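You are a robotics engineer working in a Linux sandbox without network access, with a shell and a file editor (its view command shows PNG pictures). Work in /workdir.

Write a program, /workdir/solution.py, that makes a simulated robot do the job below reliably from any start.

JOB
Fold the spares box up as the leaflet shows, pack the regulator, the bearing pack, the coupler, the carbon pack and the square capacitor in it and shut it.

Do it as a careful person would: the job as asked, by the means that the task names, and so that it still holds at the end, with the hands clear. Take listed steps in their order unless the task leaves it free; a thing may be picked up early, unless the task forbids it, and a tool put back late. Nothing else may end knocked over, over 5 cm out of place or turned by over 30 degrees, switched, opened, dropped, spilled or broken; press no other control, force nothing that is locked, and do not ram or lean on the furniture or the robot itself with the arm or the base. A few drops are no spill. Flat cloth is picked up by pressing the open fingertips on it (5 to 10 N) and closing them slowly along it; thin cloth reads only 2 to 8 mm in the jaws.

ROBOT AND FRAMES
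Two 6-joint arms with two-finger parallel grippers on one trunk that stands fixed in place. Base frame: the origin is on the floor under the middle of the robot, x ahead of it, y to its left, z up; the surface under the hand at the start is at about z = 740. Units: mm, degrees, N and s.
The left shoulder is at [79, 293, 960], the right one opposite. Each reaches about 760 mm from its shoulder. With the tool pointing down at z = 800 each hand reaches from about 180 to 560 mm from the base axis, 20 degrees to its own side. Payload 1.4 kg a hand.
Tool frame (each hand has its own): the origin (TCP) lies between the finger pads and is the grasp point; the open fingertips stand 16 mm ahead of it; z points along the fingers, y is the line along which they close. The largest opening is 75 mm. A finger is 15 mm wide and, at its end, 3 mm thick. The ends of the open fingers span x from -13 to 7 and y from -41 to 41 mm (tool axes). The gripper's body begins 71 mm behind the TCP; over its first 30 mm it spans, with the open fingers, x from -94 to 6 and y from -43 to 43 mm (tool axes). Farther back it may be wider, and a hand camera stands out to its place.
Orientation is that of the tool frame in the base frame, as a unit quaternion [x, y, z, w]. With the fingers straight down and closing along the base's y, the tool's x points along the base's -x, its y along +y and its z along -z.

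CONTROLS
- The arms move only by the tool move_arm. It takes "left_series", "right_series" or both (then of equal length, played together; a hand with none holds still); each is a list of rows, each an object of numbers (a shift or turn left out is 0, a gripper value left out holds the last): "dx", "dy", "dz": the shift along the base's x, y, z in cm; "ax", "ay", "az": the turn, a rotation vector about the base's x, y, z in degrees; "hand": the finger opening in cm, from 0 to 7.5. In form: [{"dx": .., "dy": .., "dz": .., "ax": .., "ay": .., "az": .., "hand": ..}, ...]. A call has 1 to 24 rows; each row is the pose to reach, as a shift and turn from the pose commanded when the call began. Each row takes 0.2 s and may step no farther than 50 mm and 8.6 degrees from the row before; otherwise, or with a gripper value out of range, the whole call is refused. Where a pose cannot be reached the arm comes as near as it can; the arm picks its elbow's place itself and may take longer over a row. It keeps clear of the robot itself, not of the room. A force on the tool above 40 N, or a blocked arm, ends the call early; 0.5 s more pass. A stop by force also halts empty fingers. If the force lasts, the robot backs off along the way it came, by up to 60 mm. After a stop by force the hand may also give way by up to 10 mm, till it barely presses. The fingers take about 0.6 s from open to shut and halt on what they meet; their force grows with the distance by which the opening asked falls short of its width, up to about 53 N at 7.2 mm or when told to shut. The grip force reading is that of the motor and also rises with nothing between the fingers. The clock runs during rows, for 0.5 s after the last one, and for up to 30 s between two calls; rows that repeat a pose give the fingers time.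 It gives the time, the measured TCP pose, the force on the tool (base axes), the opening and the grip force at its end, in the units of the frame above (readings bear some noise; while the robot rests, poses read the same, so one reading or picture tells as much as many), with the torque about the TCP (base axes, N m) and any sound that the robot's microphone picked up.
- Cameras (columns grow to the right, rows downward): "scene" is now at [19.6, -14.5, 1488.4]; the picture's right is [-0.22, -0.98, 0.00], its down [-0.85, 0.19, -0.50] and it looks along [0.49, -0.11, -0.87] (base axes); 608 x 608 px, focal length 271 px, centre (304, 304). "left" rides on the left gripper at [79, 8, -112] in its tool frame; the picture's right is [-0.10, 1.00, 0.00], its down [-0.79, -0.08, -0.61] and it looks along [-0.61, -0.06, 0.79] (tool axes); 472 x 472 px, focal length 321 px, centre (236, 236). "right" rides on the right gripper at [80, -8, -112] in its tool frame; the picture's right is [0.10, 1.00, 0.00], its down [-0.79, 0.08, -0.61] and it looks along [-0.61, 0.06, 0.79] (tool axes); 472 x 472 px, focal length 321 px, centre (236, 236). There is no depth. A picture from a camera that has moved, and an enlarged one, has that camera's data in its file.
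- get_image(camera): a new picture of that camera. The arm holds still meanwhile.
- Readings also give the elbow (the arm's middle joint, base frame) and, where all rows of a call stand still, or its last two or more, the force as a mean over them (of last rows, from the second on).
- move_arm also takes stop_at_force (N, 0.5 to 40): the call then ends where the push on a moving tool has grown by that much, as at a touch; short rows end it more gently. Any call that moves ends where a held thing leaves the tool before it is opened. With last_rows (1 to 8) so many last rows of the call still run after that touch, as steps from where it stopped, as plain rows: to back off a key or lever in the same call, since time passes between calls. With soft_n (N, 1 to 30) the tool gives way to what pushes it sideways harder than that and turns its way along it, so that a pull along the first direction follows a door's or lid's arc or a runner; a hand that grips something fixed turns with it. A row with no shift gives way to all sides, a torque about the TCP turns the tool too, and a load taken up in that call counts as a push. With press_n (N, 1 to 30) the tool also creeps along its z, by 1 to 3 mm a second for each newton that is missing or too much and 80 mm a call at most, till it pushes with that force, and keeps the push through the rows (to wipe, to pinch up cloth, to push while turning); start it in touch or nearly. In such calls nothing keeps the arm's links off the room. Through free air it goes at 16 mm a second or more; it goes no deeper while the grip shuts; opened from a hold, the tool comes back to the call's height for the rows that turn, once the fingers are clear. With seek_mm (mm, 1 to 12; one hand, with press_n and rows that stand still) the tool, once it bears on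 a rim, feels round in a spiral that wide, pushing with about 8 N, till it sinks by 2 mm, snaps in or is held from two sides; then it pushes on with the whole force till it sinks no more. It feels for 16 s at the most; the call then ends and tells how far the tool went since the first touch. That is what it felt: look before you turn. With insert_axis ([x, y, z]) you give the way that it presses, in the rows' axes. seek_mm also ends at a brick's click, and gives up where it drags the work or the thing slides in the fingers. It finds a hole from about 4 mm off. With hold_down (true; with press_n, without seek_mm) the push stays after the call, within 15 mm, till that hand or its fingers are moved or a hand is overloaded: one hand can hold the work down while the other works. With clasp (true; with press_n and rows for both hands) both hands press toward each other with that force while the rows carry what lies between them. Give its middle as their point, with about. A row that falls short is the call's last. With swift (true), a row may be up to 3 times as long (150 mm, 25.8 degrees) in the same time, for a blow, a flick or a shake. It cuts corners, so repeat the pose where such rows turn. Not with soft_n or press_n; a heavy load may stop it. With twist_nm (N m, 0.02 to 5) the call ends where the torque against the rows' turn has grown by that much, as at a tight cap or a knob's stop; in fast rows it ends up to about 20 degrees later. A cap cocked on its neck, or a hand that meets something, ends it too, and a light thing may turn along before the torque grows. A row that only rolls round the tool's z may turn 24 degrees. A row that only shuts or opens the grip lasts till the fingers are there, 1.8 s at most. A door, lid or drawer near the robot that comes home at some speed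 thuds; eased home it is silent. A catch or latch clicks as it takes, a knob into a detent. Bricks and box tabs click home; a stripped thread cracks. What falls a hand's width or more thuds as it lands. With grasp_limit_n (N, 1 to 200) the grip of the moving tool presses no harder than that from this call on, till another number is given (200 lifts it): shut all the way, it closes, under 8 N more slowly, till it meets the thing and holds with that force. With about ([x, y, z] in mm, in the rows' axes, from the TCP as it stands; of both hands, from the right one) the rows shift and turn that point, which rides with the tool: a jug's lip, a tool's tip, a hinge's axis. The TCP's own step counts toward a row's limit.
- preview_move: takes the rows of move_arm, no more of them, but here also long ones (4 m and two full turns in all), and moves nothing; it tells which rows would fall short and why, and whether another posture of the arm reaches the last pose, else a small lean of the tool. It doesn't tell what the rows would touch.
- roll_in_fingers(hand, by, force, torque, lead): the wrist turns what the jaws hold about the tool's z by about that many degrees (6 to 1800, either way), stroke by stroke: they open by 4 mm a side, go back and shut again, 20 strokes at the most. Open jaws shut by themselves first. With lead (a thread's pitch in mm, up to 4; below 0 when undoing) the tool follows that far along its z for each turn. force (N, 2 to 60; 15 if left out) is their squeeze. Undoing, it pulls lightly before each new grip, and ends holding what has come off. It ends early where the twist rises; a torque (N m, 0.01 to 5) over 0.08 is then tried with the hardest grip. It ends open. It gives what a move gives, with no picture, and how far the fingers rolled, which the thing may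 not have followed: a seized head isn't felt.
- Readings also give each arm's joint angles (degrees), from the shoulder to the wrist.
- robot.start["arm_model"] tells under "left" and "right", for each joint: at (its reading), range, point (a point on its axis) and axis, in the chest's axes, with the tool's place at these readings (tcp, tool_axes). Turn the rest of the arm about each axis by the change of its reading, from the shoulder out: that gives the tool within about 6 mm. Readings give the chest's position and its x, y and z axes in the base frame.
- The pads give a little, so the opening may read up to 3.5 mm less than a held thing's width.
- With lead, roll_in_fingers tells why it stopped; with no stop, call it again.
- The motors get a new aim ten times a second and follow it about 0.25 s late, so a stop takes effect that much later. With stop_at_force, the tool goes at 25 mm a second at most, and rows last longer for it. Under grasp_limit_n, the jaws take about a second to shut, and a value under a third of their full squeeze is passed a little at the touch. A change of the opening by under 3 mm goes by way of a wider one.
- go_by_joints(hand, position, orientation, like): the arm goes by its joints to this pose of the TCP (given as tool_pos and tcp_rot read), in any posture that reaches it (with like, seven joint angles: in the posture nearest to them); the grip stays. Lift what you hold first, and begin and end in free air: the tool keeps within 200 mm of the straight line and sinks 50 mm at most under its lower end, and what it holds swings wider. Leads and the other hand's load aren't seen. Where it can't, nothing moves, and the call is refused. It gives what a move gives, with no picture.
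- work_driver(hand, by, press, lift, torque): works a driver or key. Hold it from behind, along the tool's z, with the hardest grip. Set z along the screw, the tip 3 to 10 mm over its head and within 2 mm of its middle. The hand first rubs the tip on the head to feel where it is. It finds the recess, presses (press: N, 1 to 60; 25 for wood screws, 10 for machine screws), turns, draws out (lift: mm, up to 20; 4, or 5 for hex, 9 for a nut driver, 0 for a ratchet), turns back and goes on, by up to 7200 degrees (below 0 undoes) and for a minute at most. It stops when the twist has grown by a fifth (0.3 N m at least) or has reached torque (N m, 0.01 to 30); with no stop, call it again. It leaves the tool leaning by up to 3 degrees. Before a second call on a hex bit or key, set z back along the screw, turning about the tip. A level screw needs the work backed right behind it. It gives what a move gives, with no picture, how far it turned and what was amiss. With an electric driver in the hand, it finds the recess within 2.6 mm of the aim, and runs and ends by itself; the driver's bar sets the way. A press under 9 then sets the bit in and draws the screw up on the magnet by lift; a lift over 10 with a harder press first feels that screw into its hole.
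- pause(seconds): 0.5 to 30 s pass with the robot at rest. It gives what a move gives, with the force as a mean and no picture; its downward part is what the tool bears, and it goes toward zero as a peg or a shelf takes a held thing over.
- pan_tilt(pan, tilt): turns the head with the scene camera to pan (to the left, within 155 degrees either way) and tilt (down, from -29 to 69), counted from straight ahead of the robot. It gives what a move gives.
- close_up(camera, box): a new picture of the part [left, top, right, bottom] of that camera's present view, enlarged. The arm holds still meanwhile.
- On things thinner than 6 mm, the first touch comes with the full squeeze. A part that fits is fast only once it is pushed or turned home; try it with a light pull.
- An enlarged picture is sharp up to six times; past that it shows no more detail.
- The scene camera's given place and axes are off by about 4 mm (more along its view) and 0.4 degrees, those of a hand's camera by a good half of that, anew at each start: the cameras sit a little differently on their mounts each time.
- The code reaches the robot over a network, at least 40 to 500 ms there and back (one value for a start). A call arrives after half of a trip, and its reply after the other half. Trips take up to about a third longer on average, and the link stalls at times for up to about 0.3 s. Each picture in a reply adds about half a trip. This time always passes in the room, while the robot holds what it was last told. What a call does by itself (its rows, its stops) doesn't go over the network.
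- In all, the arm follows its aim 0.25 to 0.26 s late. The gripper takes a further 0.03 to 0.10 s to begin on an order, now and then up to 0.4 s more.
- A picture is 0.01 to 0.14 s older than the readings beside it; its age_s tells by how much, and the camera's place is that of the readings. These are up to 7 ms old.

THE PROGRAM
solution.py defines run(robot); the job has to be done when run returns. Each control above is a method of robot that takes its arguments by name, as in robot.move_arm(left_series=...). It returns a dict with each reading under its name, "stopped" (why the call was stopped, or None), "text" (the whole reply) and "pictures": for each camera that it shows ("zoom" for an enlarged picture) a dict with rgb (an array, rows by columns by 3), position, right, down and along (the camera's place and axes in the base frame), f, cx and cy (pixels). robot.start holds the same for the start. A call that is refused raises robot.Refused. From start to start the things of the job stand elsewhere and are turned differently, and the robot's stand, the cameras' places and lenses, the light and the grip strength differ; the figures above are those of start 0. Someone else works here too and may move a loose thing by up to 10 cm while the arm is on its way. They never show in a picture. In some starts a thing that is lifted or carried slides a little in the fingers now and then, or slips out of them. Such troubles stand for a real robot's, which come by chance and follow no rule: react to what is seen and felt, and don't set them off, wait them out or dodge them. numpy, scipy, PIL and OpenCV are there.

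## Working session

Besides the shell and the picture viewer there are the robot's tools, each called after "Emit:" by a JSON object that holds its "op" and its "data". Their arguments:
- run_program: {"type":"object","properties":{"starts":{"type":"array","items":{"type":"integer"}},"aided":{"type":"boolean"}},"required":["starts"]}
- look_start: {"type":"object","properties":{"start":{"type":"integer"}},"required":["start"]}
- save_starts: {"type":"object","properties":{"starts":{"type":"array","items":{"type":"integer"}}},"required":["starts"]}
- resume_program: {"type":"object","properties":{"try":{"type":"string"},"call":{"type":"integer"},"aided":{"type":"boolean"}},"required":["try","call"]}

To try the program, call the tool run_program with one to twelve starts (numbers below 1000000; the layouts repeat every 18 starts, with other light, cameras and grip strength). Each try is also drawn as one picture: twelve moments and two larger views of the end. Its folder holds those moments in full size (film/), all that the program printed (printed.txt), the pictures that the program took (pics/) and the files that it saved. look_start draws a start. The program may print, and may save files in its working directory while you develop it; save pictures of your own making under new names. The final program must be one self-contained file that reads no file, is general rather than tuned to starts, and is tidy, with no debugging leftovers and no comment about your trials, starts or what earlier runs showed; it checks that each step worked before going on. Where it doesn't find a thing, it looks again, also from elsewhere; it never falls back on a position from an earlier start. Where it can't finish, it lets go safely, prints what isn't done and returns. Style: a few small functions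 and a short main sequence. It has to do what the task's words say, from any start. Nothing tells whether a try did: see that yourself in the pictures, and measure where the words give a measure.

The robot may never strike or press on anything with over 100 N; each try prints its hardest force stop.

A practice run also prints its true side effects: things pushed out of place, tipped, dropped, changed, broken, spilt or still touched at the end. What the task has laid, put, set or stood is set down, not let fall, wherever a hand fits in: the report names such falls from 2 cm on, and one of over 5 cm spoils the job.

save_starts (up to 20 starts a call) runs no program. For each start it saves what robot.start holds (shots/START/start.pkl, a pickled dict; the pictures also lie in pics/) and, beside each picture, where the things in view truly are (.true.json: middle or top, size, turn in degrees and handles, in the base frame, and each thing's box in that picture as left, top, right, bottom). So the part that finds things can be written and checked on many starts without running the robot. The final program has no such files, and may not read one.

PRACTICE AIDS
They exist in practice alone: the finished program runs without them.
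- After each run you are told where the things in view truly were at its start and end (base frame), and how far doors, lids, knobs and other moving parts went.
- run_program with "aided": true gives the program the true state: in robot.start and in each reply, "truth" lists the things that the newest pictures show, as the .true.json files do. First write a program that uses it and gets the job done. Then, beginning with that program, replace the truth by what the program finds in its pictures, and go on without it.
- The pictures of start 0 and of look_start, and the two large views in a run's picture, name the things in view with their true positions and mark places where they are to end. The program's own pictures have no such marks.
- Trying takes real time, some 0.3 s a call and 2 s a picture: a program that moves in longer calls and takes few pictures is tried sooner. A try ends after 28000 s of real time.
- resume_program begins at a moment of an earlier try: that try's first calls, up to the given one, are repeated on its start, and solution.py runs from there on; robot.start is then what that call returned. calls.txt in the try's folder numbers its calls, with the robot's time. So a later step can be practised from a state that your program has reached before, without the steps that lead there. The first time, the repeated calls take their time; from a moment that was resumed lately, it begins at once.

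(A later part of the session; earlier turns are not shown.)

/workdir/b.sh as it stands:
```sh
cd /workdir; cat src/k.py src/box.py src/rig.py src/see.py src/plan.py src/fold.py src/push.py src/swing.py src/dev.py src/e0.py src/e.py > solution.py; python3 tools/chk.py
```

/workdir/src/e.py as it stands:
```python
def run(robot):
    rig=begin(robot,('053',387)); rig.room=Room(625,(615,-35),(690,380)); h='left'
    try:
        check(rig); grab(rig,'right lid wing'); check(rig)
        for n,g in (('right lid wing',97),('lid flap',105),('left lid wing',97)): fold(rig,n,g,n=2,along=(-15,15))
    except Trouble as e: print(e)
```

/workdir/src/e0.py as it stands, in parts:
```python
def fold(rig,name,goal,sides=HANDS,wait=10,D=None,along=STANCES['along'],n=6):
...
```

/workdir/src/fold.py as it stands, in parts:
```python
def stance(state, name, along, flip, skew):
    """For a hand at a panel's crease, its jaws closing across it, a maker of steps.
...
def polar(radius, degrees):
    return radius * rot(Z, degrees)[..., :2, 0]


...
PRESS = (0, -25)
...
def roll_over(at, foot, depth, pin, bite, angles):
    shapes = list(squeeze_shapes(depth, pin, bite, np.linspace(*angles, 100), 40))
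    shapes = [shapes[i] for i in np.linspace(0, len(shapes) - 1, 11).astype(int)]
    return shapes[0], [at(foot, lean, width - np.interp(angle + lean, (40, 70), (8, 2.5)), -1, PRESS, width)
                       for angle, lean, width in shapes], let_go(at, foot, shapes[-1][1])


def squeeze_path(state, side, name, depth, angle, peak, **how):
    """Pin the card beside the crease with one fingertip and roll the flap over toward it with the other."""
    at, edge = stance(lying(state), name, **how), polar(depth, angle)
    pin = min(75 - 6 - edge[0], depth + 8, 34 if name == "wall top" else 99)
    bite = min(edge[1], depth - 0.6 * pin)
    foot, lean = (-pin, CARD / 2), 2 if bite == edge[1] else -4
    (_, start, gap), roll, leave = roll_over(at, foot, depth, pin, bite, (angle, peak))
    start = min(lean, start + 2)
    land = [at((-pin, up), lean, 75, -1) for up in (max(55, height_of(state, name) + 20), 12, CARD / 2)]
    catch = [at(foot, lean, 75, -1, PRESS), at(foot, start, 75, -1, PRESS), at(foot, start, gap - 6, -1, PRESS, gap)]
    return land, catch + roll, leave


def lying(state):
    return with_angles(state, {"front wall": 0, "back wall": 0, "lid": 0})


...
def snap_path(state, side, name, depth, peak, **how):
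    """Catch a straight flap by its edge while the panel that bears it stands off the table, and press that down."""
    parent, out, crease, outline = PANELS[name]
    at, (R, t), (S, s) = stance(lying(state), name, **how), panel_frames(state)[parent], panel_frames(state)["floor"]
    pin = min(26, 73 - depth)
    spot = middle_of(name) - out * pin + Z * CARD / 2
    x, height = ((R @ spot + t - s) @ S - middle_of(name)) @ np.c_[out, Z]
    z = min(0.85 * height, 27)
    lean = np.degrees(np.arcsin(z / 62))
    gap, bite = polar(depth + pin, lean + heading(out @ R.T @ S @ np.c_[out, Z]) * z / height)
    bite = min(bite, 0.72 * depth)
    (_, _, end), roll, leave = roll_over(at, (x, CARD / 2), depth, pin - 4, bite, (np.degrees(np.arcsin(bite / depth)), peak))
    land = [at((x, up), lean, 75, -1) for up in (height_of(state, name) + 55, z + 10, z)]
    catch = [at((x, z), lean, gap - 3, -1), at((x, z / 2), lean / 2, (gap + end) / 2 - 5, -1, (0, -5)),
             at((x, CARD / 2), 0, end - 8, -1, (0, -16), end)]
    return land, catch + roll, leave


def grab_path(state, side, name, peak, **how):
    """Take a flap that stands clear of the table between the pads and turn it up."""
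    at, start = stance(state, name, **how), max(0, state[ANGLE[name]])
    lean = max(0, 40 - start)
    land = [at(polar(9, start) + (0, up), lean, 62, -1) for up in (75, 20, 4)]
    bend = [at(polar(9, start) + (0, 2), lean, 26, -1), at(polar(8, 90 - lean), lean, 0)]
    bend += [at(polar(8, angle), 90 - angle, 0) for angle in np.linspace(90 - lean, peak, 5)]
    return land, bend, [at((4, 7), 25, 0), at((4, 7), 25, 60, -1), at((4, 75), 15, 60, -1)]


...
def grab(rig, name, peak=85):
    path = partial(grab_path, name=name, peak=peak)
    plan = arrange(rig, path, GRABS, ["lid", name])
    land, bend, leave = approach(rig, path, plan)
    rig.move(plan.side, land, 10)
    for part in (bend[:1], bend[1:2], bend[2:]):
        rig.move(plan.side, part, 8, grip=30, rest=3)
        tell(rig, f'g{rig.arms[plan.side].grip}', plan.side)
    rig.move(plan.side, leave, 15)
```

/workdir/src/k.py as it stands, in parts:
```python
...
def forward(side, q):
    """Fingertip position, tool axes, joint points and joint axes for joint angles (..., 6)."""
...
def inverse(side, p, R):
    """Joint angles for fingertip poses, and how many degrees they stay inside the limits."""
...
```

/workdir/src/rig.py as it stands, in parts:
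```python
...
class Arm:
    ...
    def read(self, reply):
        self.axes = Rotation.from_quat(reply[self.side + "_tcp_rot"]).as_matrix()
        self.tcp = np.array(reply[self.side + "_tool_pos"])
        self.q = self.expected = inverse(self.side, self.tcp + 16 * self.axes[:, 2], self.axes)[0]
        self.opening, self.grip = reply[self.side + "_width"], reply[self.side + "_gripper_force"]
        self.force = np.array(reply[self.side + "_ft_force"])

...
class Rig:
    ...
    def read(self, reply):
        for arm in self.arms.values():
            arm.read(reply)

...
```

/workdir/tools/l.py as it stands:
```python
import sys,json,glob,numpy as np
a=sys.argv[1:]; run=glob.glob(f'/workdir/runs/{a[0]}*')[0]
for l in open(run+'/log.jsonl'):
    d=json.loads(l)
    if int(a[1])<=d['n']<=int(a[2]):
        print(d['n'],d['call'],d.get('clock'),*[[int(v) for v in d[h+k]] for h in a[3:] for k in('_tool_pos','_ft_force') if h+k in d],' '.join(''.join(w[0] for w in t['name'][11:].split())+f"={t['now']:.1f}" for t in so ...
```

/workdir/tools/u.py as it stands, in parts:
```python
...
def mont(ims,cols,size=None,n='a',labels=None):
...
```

Emit:
{"op": "resume_program", "data": {"try": "053_start12", "call": 387, "aided": true}}

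```text
start 12: the program ran to its end; ended at 1068 s after 23 calls; force stops 1, the hardest at 40 N; side effects: spares box lid is still touched; picture: runs/054_start12/film.png
truly, at the start (base frame, mm): spares box middle [421.0, -156.0, 741.0], turned 153.0 degrees; regulator middle [669.0, -109.0, 756.0], turned -48.0 degrees; spares box inside top [420.0, -157.0, 743.0], turned 153.0 degrees; bearing pack middle [592.0, 174.0, 749.0], turned 11.0 degrees; coupler middle [712.0, -67.0, 750.0], turned 134.0 degrees; carbon pack middle [556.0, 54.0, 750.0], turned 9.0 degrees; square capacitor middle [629.0, 18.0, 757.0], turned -178.0 degrees; spares box back wall middle [373.0, -250.0, 741.0], turned to -0.0 degrees (shut 90.0, open 0.0); spares box left back ear middle [476.0, -302.0, 741.0], turned to 0.0 degrees (shut 90.0, open 0.0); spares box lid middle [327.0, -339.0, 741.0], turned to 0.0 degrees (shut 90.0, open 0.0); spares box right back ear middle [270.0, -197.0, 741.0], turned to 0.0 degrees (shut 90.0, open 0.0); spares box left side middle [524.0, -209.0, 741.0], turned to 0.0 degrees (shut 90.0, open 0.0); spares box right side middle [318.0, -103.0, 741.0], turned to 0.0 degrees (shut 90.0, open 0.0); spares box left lid wing middle [419.0, -390.0, 741.0], turned to 0.0 degrees (shut 90.0, open 0.0); spares box right lid wing middle [232.0, -294.0, 741.0], turned to 0.0 degrees (shut 90.0, open 0.0); spares box front wall middle [469.0, -62.0, 741.0], turned to -0.0 degrees (shut 90.0, open 0.0)
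truly, at the end (base frame, mm): spares box middle [430.0, -23.0, 755.0], turned -174.0 degrees; regulator middle [669.0, -109.0, 756.0], turned -48.0 degrees; spares box inside top [430.0, -25.0, 756.0], turned -174.0 degrees; bearing pack middle [592.0, 174.0, 749.0], turned 11.0 degrees; coupler middle [712.0, -67.0, 750.0], turned 134.0 degrees; carbon pack middle [570.0, 69.0, 750.0], turned -8.0 degrees; square capacitor middle [629.0, 18.0, 757.0], turned -178.0 degrees; spares box right lid wing middle [347.0, -239.0, 766.0], turned to 0.6 degrees (shut 90.0, open 0.0); spares box lid middle [451.0, -224.0, 765.0], turned to -2.1 degrees (shut 90.0, open 0.0); spares box lid flap middle [461.0, -310.0, 795.0], turned to 45.1 degrees (shut 90.0, open 0.0); spares box right back ear middle [374.0, -111.0, 766.0], turned to 88.6 degrees (shut 90.0, open 0.0); spares box back wall middle [441.0, -126.0, 747.0], turned to 21.8 degrees (shut 90.0, open 0.0); spares box left lid wing middle [552.0, -214.0, 778.0], turned to 41.5 degrees (shut 90.0, open 0.0); spares box left back ear middle [503.0, -97.0, 765.0], turned to 88.0 degrees (shut 90.0, open 0.0); spares box right side middle [339.0, -37.0, 779.0], turned to 89.9 degrees (shut 90.0, open 0.0); spares box left side middle [521.0, -17.0, 779.0], turned to 90.1 degrees (shut 90.0, open 0.0)
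truly, parts that move: spares box back wall turns from 90 (shut) to 0 (open) degrees: -0 at the start, -0 to 24.9 on the way, 21.8 at the end; spares box left back ear turns from 90 (shut) to 0 (open) degrees: 0 at the start, 0 to 88.4 on the way, 88 at the end; spares box lid turns from 90 (shut) to 0 (open) degrees: 0 at the start, -2.2 to 2.1 on the way, -2.1 at the end; spares box right back ear turns from 90 (shut) to 0 (open) degrees: 0 at the start, 0 to 88.9 on the way, 88.6 at the end; spares box left side turns from 90 (shut) to 0 (open) degrees: 0 at the start, 0 to 90.1 on the way, 90.1 at the end; spares box right side turns from 90 (shut) to 0 (open) degrees: 0 at the start, 0 to 91.6 on the way, 89.9 at the end; spares box left lid wing turns from 90 (shut) to 0 (open) degrees: 0 at the start, 0 to 81.6 on the way, 41.5 at the end; spares box right lid wing turns from 90 (shut) to 0 (open) degrees: 0 at the start, 0 to 3 on the way, 0.6 at the end
[388]   box [440, -20, -169] bw=22 fw=90 iw=98 lbe=88 ls=90 rbe=89 rs=90 wt=81
right 16 along=-15 flip=180 skew=-15
[393] g0.2 w26 F[ 0 -1  8] at[104 229  51] dp[-2  1  2] box [444, -20, -170] llw=42 l=-2 lf=45 rlw=3
[394] g0.0 w0 F[ 1 -2  7] at[ 89 225  63] dp[-2  1  2] box [465, -11, -166] rlw=1
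[395] g0.0 w0 F[-9  0 -1] at[ 86 224  64] dp[-1  1  1] box [465, -11, -166] 
[397]   box [465, -11, -166] rfe=90
way [430. -20. 186.] 19
right 20 along=0 flip=0 skew=0
[405]   box [429, -22, -174] 
right 19 along=-15 flip=0 skew=0
miss 4.2 the right arm was stopped: stopped in row 4 (right hand): the force on the tool passed its limit at 40 N (the readings are from after the stop); the commanded pose is now the measured one
```

```bash
cd /workdir && python3 tools/l.py 054 406 412 right | cut -c1-70; python3 - <<'E'
import json,numpy as np
np.set_printoptions(precision=1,suppress=True,linewidth=200)
for l in open('/workdir/runs/054_start12/log.jsonl'):
    d=json.loads(l)
    if d['n']>=408: a=d['arms']['right']; print(d['n'],np.array(a['goal']),np.array(a['told']),d['right_joint angles'],d['right_moment'],[ (t['centre'],t.get('tilt')) for t in d['truth'] if t['name']=='spares box'],np.array(d['state'][23:29]))
E
python3 -c "
import sys; sys.path.insert(0,'/workdir/tools')
from u import *
fs=sorted(glob.glob('/workdir/runs/054*/film/*.png')); print(fs[-4:]); mont(fs[-2:]+sorted(glob.glob('/workdir/runs/054*/pics/*right.png'))[-1:],3,480)"
```

```text
406 move_arm 1057.5 [335, -28, 833] [1, 1, -4] bw=22.1 fw=89.5 iw=98.4
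407 move_arm 1061.6 [353, -267, 864] [7, 2, -1] bw=22.1 lbe=88.0 llw=4
408 get_image None bw=22.1 lbe=88.0 llw=41.5 ls=90.1 l=-2.1 lf=45.2 rb
409 move_arm 1066.6 [351, -269, 767] [-6, 1, 23] bw=21.9 lbe=88.0 llw=
410 move_arm 1068.3 [359, -265, 768] [-1, 0, 2] bw=21.8 lbe=88.0 llw=4
['/workdir/runs/054_start12/film/08_1058s.png', '/workdir/runs/054_start12/film/09_1058s.png', '/workdir/runs/054_start12/film/10_1068s.png', '/workdir/runs/054_start12/film/11_1068s.png']Traceback (most recent call last):
  File "<stdin>", line 5, in <module>
KeyError: 'right_joint angles'
```

View /workdir/view/a.png

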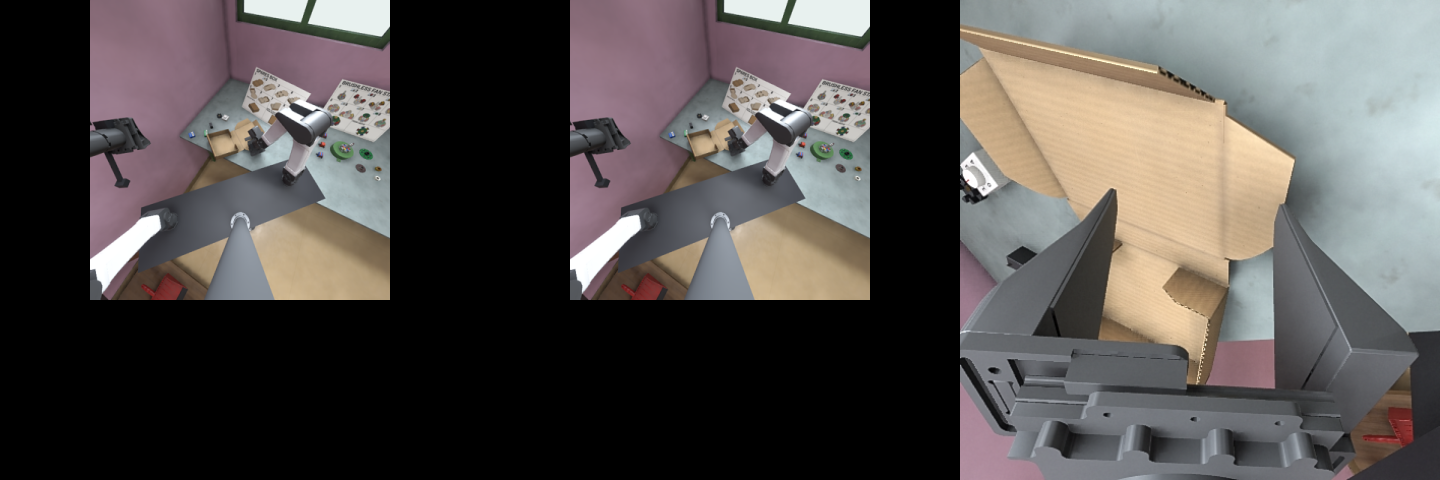

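```bash
cd /workdir && python3 - <<'E'
import json,numpy as np
exec(open('src/k.py').read())
np.set_printoptions(precision=1,suppress=True,linewidth=200)
for l in open('/workdir/runs/054_start12/log.jsonl'):
    d=json.loads(l)
    if d['n'] in(392,393,407,409,410):
        a=d['arms']['right']; R=Rotation.from_quat(d['right_tcp_rot']).as_matrix(); q=inverse('right',d['right_tool_pos']+16*R[:,2],R)[0]; e=np.array(d['state'][23:29])
        print(d['n'],'goal',np.array(a['goal']),'told-q',np.array(a['told'])-q,'err',e,'tip',forward('right',q)[0],forward('right',q+e)[0],forward('right',np.array(a['goal'])+e)[0],d['right_ft_force'],d['right_moment'])
E
```

```text
392 goal [ -7.9  11.6  67.6 -23.7 -10.9  64.4] told-q [-0.4  1.2  0.8 -2.2 -1.2 -1. ] err [-0.6 -1.3  1.2 -1.3 -1.  -2.2] tip [ 364.6 -268.2  774.1] [ 363.4 -269.   778.6] [ 367.6 -269.8  781. ] [0.3, 2.4, 5.6] [-0.02, 0.17, -0.14]
393 goal [ -6.   10.7  64.4 -19.9  -9.8  66. ] told-q [ 0.3 -1.  -0.8  0.8  0.8  1. ] err [-0.6 -1.3  1.2 -1.3 -1.  -2.2] tip [ 383.9 -263.8  786.8] [ 382.6 -264.7  791.4] [ 380.7 -264.1  789.8] [0.0, -1.4, -8.4] [-0.02, -0.17, 0.14]
407 goal [ 18.3  -6.   53.7  18.2   6.  -77.5] told-q [-0.1 -1.3  1.2 -1.6  1.1 -0.9] err [-0.5 -1.4  1.3 -1.1 -0.9 -1.9] tip [ 360.6 -266.8  849.8] [ 360.4 -267.2  850.9] [ 359.9 -266.3  850.2] [7.2, 2.9, -1.2] [0.09, 0.2, -0.04]
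409 goal [ 17.9  18.2  61.8 -14.1   6.  -77.4] told-q [-0.2  3.4  1.1 -4.8  0.7 -0.1] err [-0.5 -2.   1.7 -1.  -1.1 -2.5] tip [ 357.9 -269.7  753.3] [ 357.1 -269.2  758.1] [ 361.5 -266.6  752.2] [-6.8, 1.5, 23.7] [0.22, 1.03, 0.03]
410 goal [ 18.2  18.8  60.9 -13.7   6.1 -77.2] told-q [ 0.1  3.1  1.4 -3.8 -0.8  0.7] err [-0.5 -2.   1.7 -1.  -1.1 -2.5] tip [ 365.9 -265.3  754.4] [ 365.1 -264.9  759.4] [ 365.  -264.5  752.2] [-1.7, 0.3, 2.1] [0.12, 0.21, 0.01]
```

```bash
cd /workdir && python3 - <<'E'
s=open('/workdir/src/fold.py').read()
s=s.replace("np.arcsin(z / 62)","np.arcsin(z / 78)")
a=s.index("    land = [at(polar(9, start)"); b=s.index("GRABS =")
s=s[:a]+'''    land = [at(polar(7, start) + (0, up), lean, 62, -1) for up in (75, 20, 0)]
    bend = [at(polar(7, start) - (0, 9), lean, 26, -1), at((7, -7), lean, 0)]
    bend += [at(polar(8, angle) - (0, 11), 90 - angle, 0) for angle in np.linspace(90 - lean, peak, 5)]
    return land, bend, [at((4, 5), 25, 0), at((4, 7), 25, 60, -1), at((4, 75), 15, 60, -1)]


'''+s[b:]
open('/workdir/src/fold.py','w').write(s)
E
sh b.sh
```

```text
(no output)
```

Emit:
{"op": "resume_program", "data": {"try": "053_start12", "call": 387, "aided": true}}

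```text
start 12: the program ran to its end; ended at 1230 s after 67 calls; force stops 1, the hardest at 40 N; side effects: spares box left dust is still touched; picture: runs/055_start12/film.png
truly, at the start (base frame, mm): spares box middle [421.0, -156.0, 741.0], turned 153.0 degrees; regulator middle [669.0, -109.0, 756.0], turned -48.0 degrees; spares box inside top [420.0, -157.0, 743.0], turned 153.0 degrees; bearing pack middle [592.0, 174.0, 749.0], turned 11.0 degrees; coupler middle [712.0, -67.0, 750.0], turned 134.0 degrees; carbon pack middle [556.0, 54.0, 750.0], turned 9.0 degrees; square capacitor middle [629.0, 18.0, 757.0], turned -178.0 degrees; spares box back wall middle [373.0, -250.0, 741.0], turned to -0.0 degrees (shut 90.0, open 0.0); spares box left back ear middle [476.0, -302.0, 741.0], turned to 0.0 degrees (shut 90.0, open 0.0); spares box lid middle [327.0, -339.0, 741.0], turned to 0.0 degrees (shut 90.0, open 0.0); spares box right back ear middle [270.0, -197.0, 741.0], turned to 0.0 degrees (shut 90.0, open 0.0); spares box left side middle [524.0, -209.0, 741.0], turned to 0.0 degrees (shut 90.0, open 0.0); spares box right side middle [318.0, -103.0, 741.0], turned to 0.0 degrees (shut 90.0, open 0.0); spares box left lid wing middle [419.0, -390.0, 741.0], turned to 0.0 degrees (shut 90.0, open 0.0); spares box right lid wing middle [232.0, -294.0, 741.0], turned to 0.0 degrees (shut 90.0, open 0.0); spares box front wall middle [469.0, -62.0, 741.0], turned to -0.0 degrees (shut 90.0, open 0.0)
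truly, at the end (base frame, mm): spares box middle [433.0, -16.0, 771.0], turned 170.0 degrees; regulator middle [669.0, -109.0, 756.0], turned -48.0 degrees; spares box inside top [433.0, -18.0, 772.0], turned 170.0 degrees; bearing pack middle [592.0, 174.0, 749.0], turned 11.0 degrees; coupler middle [712.0, -67.0, 750.0], turned 134.0 degrees; carbon pack middle [570.0, 69.0, 750.0], turned -7.0 degrees; square capacitor middle [629.0, 18.0, 757.0], turned -178.0 degrees; spares box left lid wing middle [481.0, -231.0, 760.0], turned to 97.3 degrees (shut 90.0, open 0.0); spares box lid middle [398.0, -213.0, 742.0], turned to -0.0 degrees (shut 90.0, open 0.0); spares box lid flap middle [385.0, -284.0, 761.0], turned to 103.0 degrees (shut 90.0, open 0.0); spares box left back ear middle [482.0, -108.0, 765.0], turned to 87.9 degrees (shut 90.0, open 0.0); spares box back wall middle [416.0, -114.0, 741.0], turned to 21.6 degrees (shut 90.0, open 0.0); spares box right back ear middle [355.0, -85.0, 765.0], turned to 88.4 degrees (shut 90.0, open 0.0); spares box right lid wing middle [293.0, -198.0, 742.0], turned to 1.3 degrees (shut 90.0, open 0.0); spares box left side middle [522.0, -41.0, 794.0], turned to 89.9 degrees (shut 90.0, open 0.0); spares box right side middle [341.0, -8.0, 794.0], turned to 89.8 degrees (shut 90.0, open 0.0)
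truly, parts that move: spares box back wall turns from 90 (shut) to 0 (open) degrees: -0 at the start, -0 to 22.7 on the way, 21.6 at the end; spares box left back ear turns from 90 (shut) to 0 (open) degrees: 0 at the start, 0 to 88.1 on the way, 87.9 at the end; spares box lid turns from 90 (shut) to 0 (open) degrees: 0 at the start, -2.4 to 0 on the way, -0 at the end; spares box right back ear turns from 90 (shut) to 0 (open) degrees: 0 at the start, 0 to 88.6 on the way, 88.4 at the end; spares box left side turns from 90 (shut) to 0 (open) degrees: 0 at the start, 0 to 90.1 on the way, 89.9 at the end; spares box right side turns from 90 (shut) to 0 (open) degrees: 0 at the start, 0 to 90 on the way, 89.8 at the end; spares box left lid wing turns from 90 (shut) to 0 (open) degrees: 0 at the start, 0 to 106.9 on the way, 97.3 at the end; spares box right lid wing turns from 90 (shut) to 0 (open) degrees: 0 at the start, 0 to 6.5 on the way, 1.3 at the end
[388]   box [440, -20, -169] bw=22 fw=90 iw=98 lbe=88 llw=42 l=-2 lf=45 rbe=89 rs=90 wt=81
right 16 along=-15 flip=180 skew=-15
[393] g1.1 w26 F[-5 -1 -2] at[100 232  43] dp[-3  1  1] box [442, -19, -169] tilt2 bw=20 rlw=6
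LEFT TOOL
[395] g0.0 w0 F[ 0 -1  0] at[ 92 228  51] dp[-1  1  1] box [460, -3, -151] bw=22 rlw=0
[396] g0.0 w0 F[-9  1 -2] at[ 87 226  55] dp[-1  0  1] box [460, -3, -151] 
[398]   box [460, -3, -151] rfe=90
way [430. -20. 174.] 18
right 20 along=0 flip=0 skew=0
[406]   box [427, -23, 174] 
right 19 along=-15 flip=180 skew=0
miss -4.8 miss -1.2 [413] cmdw 60 g0 w60 F[0 1 6] at[ 85 232  21] dp[-4 -2  2] box [429, -22, 175] tilt10 rlw=1
[414] cmdw 47 g0 w48 F[ -6  -2 -19] at[ 94 238   4] dp[5 5 1] box [431, -26, 175] tilt22 l=0 rlw=2
[415] cmdw 44 g0 w44 F[ -5   0 -27] at[ 91 239   8] dp[4 5 0] box [431, -26, 175] tilt22 
[416] cmdw 28 g0 w30 F[ -7  -2 -27] at[ 78 238  15] dp[4 5 2] box [431, -26, 175] tilt22 
[419]       box [431, -20, 175] ls=90 l=-2
right 16 along=-15 flip=180 skew=-6
miss -5.0 miss 0.2 [425] cmdw 60 g0 w60 F[-4  2 -2] at[ 88 236  19] dp[0 0 0] box [433, -21, 176] tilt12 
[426] cmdw 47 g0 w49 F[ -6   0 -21] at[ 90 238   6] dp[2 2 2] box [437, -23, 177] tilt22 l=-0
[427] cmdw 44 g0 w43 F[ -4   1 -28] at[ 86 239  10] dp[1 3 2] box [437, -23, 177] tilt22 
[428] cmdw 28 g0 w26 F[ -5   0 -28] at[ 71 239  17] dp[-1  2  4] box [437, -23, 177] tilt22 
[431]       box [437, -17, 177] tilt2 l=-2 lf=44
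right 19 along=-15 flip=180 skew=0
miss 0.4 [436] cmdw 16 g0 w19 F[  4   1 -23] at[-15 251  10] dp[-1  0  3] box [437, -23, 177] tilt22 l=-0 lf=160
[439]       box [437, -17, 177] tilt1 l=-1 lf=99
right 19 along=-15 flip=180 skew=0
miss 0.3 [444] cmdw 19 g0 w19 F[  5   2 -23] at[-14 243   8] dp[-1  0  2] box [437, -23, 177] tilt22 l=0 lf=171
[447]       box [437, -17, 177] l=-1 lf=103
right 19 along=-15 flip=0 skew=0
miss -0.7 the right arm was stopped: stopped in row 9 (right hand): the force on the tool passed its limit at 40 N (the readings are from after the stop); the commanded pose is now the measured one
```

```bash
cd /workdir && python3 - <<'E'
s=open('/workdir/src/fold.py').read()
a=s.index("    at, start = stance(state, name, **how), max(0"); b=s.index("GRABS =")
s=s[:a]+'''    at = stance(lying(state), name, **how)
    land = [at((5, up), 40, 66, -1) for up in (130, 75, 46)]
    bend = [at((5, 4 + polar(width, 40)[1]), 40, width, -1) for width in (45, 28, 21, 14, 7)]
    bend += [at(polar(9, angle), 90 - angle, 0) for angle in np.linspace(50, peak, 4)]
    return land, bend, [at((6, 35), 25, 0), at((2, 45), 25, 60, -1), at((2, 130), 15, 60, -1)]


'''+s[b:]
s=s.replace("for part in (bend[:1], bend[1:2], bend[2:]):","for part in (bend[:2], bend[2:3], bend[3:4], bend[4:5], bend[5:6], bend[6:]):").replace("grip=30, rest=3)\n        tell","grip=30, rest=1)\n        tell")
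s=s.replace("(8, 2.5)), -1, PRESS, width)","(8, 2.5)), -1, (0, np.interp(angle, (30, 60), (-21, -13))), width)")
s=s.replace("""    catch = [at(foot, lean, 75, -1, PRESS), at(foot, start, 75, -1, PRESS), at(foot, start, gap - 6, -1, PRESS, gap)]
""","""    catch = [at(foot, lean, 75, -1, (0, -8)), at(foot, start, 75, -1, (0, -10)), at(foot, start, gap - 6, -1, (0, roll[0].force[2]), gap)]
""")
open('/workdir/src/fold.py','w').write(s)
E
sed -i "s/for n,g in/if rig.state[ANGLE['right lid wing']]<20: return\n        for n,g in/; s/'lid flap',105/'lid flap',103/" src/e.py; sh b.sh
```

```text
(no output)
```

Emit:
{"op": "resume_program", "data": {"try": "053_start12", "call": 387, "aided": true}}

```text
start 12: the program ran to its end; ended at 1281 s after 80 calls; force stops 0; side effects: none; picture: runs/056_start12/film.png
truly, at the start (base frame, mm): spares box middle [421.0, -156.0, 741.0], turned 153.0 degrees; regulator middle [669.0, -109.0, 756.0], turned -48.0 degrees; spares box inside top [420.0, -157.0, 743.0], turned 153.0 degrees; bearing pack middle [592.0, 174.0, 749.0], turned 11.0 degrees; coupler middle [712.0, -67.0, 750.0], turned 134.0 degrees; carbon pack middle [556.0, 54.0, 750.0], turned 9.0 degrees; square capacitor middle [629.0, 18.0, 757.0], turned -178.0 degrees; spares box back wall middle [373.0, -250.0, 741.0], turned to -0.0 degrees (shut 90.0, open 0.0); spares box left back ear middle [476.0, -302.0, 741.0], turned to 0.0 degrees (shut 90.0, open 0.0); spares box lid middle [327.0, -339.0, 741.0], turned to 0.0 degrees (shut 90.0, open 0.0); spares box right back ear middle [270.0, -197.0, 741.0], turned to 0.0 degrees (shut 90.0, open 0.0); spares box left side middle [524.0, -209.0, 741.0], turned to 0.0 degrees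 (shut 90.0, open 0.0); spares box right side middle [318.0, -103.0, 741.0], turned to 0.0 degrees (shut 90.0, open 0.0); spares box left lid wing middle [419.0, -390.0, 741.0], turned to 0.0 degrees (shut 90.0, open 0.0); spares box right lid wing middle [232.0, -294.0, 741.0], turned to 0.0 degrees (shut 90.0, open 0.0); spares box front wall middle [469.0, -62.0, 741.0], turned to -0.0 degrees (shut 90.0, open 0.0)
truly, at the end (base frame, mm): spares box middle [413.0, -5.0, 741.0], turned 166.0 degrees; regulator middle [669.0, -109.0, 756.0], turned -48.0 degrees; spares box inside top [412.0, -7.0, 743.0], turned 166.0 degrees; bearing pack middle [592.0, 174.0, 749.0], turned 11.0 degrees; coupler middle [712.0, -67.0, 750.0], turned 134.0 degrees; carbon pack middle [570.0, 69.0, 750.0], turned -7.0 degrees; square capacitor middle [629.0, 18.0, 757.0], turned -178.0 degrees; spares box left lid wing middle [459.0, -217.0, 803.0], turned to 66.9 degrees (shut 90.0, open 0.0); spares box lid middle [366.0, -198.0, 786.0], turned to -1.1 degrees (shut 90.0, open 0.0); spares box lid flap middle [352.0, -259.0, 831.0], turned to 95.2 degrees (shut 90.0, open 0.0); spares box left back ear middle [457.0, -98.0, 766.0], turned to 87.7 degrees (shut 90.0, open 0.0); spares box back wall middle [388.0, -107.0, 750.0], turned to 21.7 degrees (shut 90.0, open 0.0); spares box right lid wing middle [282.0, -174.0, 805.0], turned to 89.6 degrees (shut 90.0, open 0.0); spares box right back ear middle [331.0, -67.0, 765.0], turned to 88.2 degrees (shut 90.0, open 0.0); spares box left side middle [502.0, -27.0, 766.0], turned to 89.8 degrees (shut 90.0, open 0.0); spares box right side middle [324.0, 16.0, 766.0], turned to 90.0 degrees (shut 90.0, open 0.0)
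truly, parts that move: spares box back wall turns from 90 (shut) to 0 (open) degrees: -0 at the start, -0 to 22.5 on the way, 21.7 at the end; spares box left back ear turns from 90 (shut) to 0 (open) degrees: 0 at the start, 0 to 88.1 on the way, 87.7 at the end; spares box lid turns from 90 (shut) to 0 (open) degrees: 0 at the start, -2.8 to 0.1 on the way, -1.1 at the end; spares box right back ear turns from 90 (shut) to 0 (open) degrees: 0 at the start, 0 to 88.6 on the way, 88.2 at the end; spares box left side turns from 90 (shut) to 0 (open) degrees: 0 at the start, 0 to 90.1 on the way, 89.8 at the end; spares box right side turns from 90 (shut) to 0 (open) degrees: 0 at the start, 0 to 90.3 on the way, 90 at the end; spares box left lid wing turns from 90 (shut) to 0 (open) degrees: 0 at the start, 0 to 118.6 on the way, 66.9 at the end; spares box right lid wing turns from 90 (shut) to 0 (open) degrees: 0 at the start, 0 to 151 on the way, 89.6 at the end
[388]   box [440, -20, -169] bw=22 fw=90 iw=98 lbe=88 llw=42 l=-2 lf=45 rbe=89 rs=90 wt=81
right 13 along=15 flip=0 skew=-30
[394] g0.5 w27 F[-4  0 -6] at[ 99 206  19] dp[-3  0  1] box [448, -19, -170] tilt11 bw=20 ls=90 l=-3 rlw=4
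[395] g3.0 w20 F[-4  1 -6] at[ 94 207  19] dp[-5  1  3] box [456, -19, -170] tilt21 bw=22 rlw=8
LEFT TOOL
[397] g4.8 w15 F[ 0 -1 -2] at[ 88 207  19] dp[-9  1  6] box [465, -18, -169] tilt22 l=-2 rlw=12
[398] g10.1 w7 F[-5  0 -5] at[ 85 207  16] dp[-9  1  5] box [465, -18, -169] tilt22 rlw=32
[399] g28.6 w2 F[ 1 -2 -6] at[ 84 207  18] dp[-9  1  6] box [462, -19, -169] tilt22 l=0 rlw=47
[400] g28.9 w2 F[-6  0 -5] at[ 66 206  24] dp[-21   0  10] box [466, -16, -169] tilt22 rlw=79
[402]   box [436, -16, -168] l=-2 rlw=39
way [430. -20. 174.] 19
left 20 along=0 flip=180 skew=0
[410]   box [424, -18, 175] 
right 19 along=-15 flip=0 skew=0
miss 2.0 miss -0.5 [417] cmdw 16 g3 w17 F[  8   2 -11] at[ 69 234  11] dp[11 -2  4] box [424, -23, 176] tilt22 l=-0 rlw=122
[420]       box [424, -17, 176] l=-2 rlw=68
right 19 along=-15 flip=180 skew=0
miss -3.1 miss 2.2 miss -0.2 [428] cmdw 22 g0 w22 F[  8   0 -11] at[ 56 236  12] dp[7 0 4] box [424, -23, 176] tilt22 l=-0 rlw=151
[431]       box [424, -17, 176] l=-2 rlw=90
right 19 along=-15 flip=180 skew=0
miss -0.6 [437] cmdw 16 g1 w16 F[  6   1 -10] at[-14 261  10] dp[-1  9  4] box [424, -20, 176] tilt22 l=-0 lf=139
[440]       box [424, -14, 176] tilt2 l=-1 lf=81
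right 19 along=-15 flip=180 skew=0
miss 0.7 [445] cmdw 19 g0 w22 F[  7   2 -12] at[-15 250  10] dp[-2  7  4] box [424, -20, 176] tilt22 l=-0 lf=161
[448]       box [424, -15, 176] l=-1 lf=97
right 19 along=-15 flip=0 skew=0
miss -1.7 [454] cmdw 17 g21 w28 F[ -5  -1 -18] at[-69 211  15] dp[-14   5   8] box [413, -13, 170] tilt21 llw=58 l=0
[457]       box [414, -8, 168] llw=38 l=-2 lf=95
right 19 along=-15 flip=180 skew=0
miss 0.5 [464] cmdw 16 g1 w16 F[ -1  -2 -14] at[-66 205   8] dp[-8 -1  0] box [411, -11, 167] tilt21 llw=119 l=0
[467]       box [413, -5, 166] llw=67 l=-1
```

```bash
cd /workdir && wc -l src/*.py && cat b.sh
```

```text
   95 src/box.py
   64 src/dev.py
    7 src/e.py
   18 src/e0.py
    6 src/e_roll.py
  169 src/fold.py
   71 src/k.py
  102 src/plan.py
   85 src/push.py
  163 src/rig.py
  142 src/see.py
  162 src/swing.py
 1084 total
cd /workdir; cat src/k.py src/box.py src/rig.py src/see.py src/plan.py src/fold.py src/push.py src/swing.py src/dev.py src/e0.py src/e.py > solution.py; python3 tools/chk.py
```

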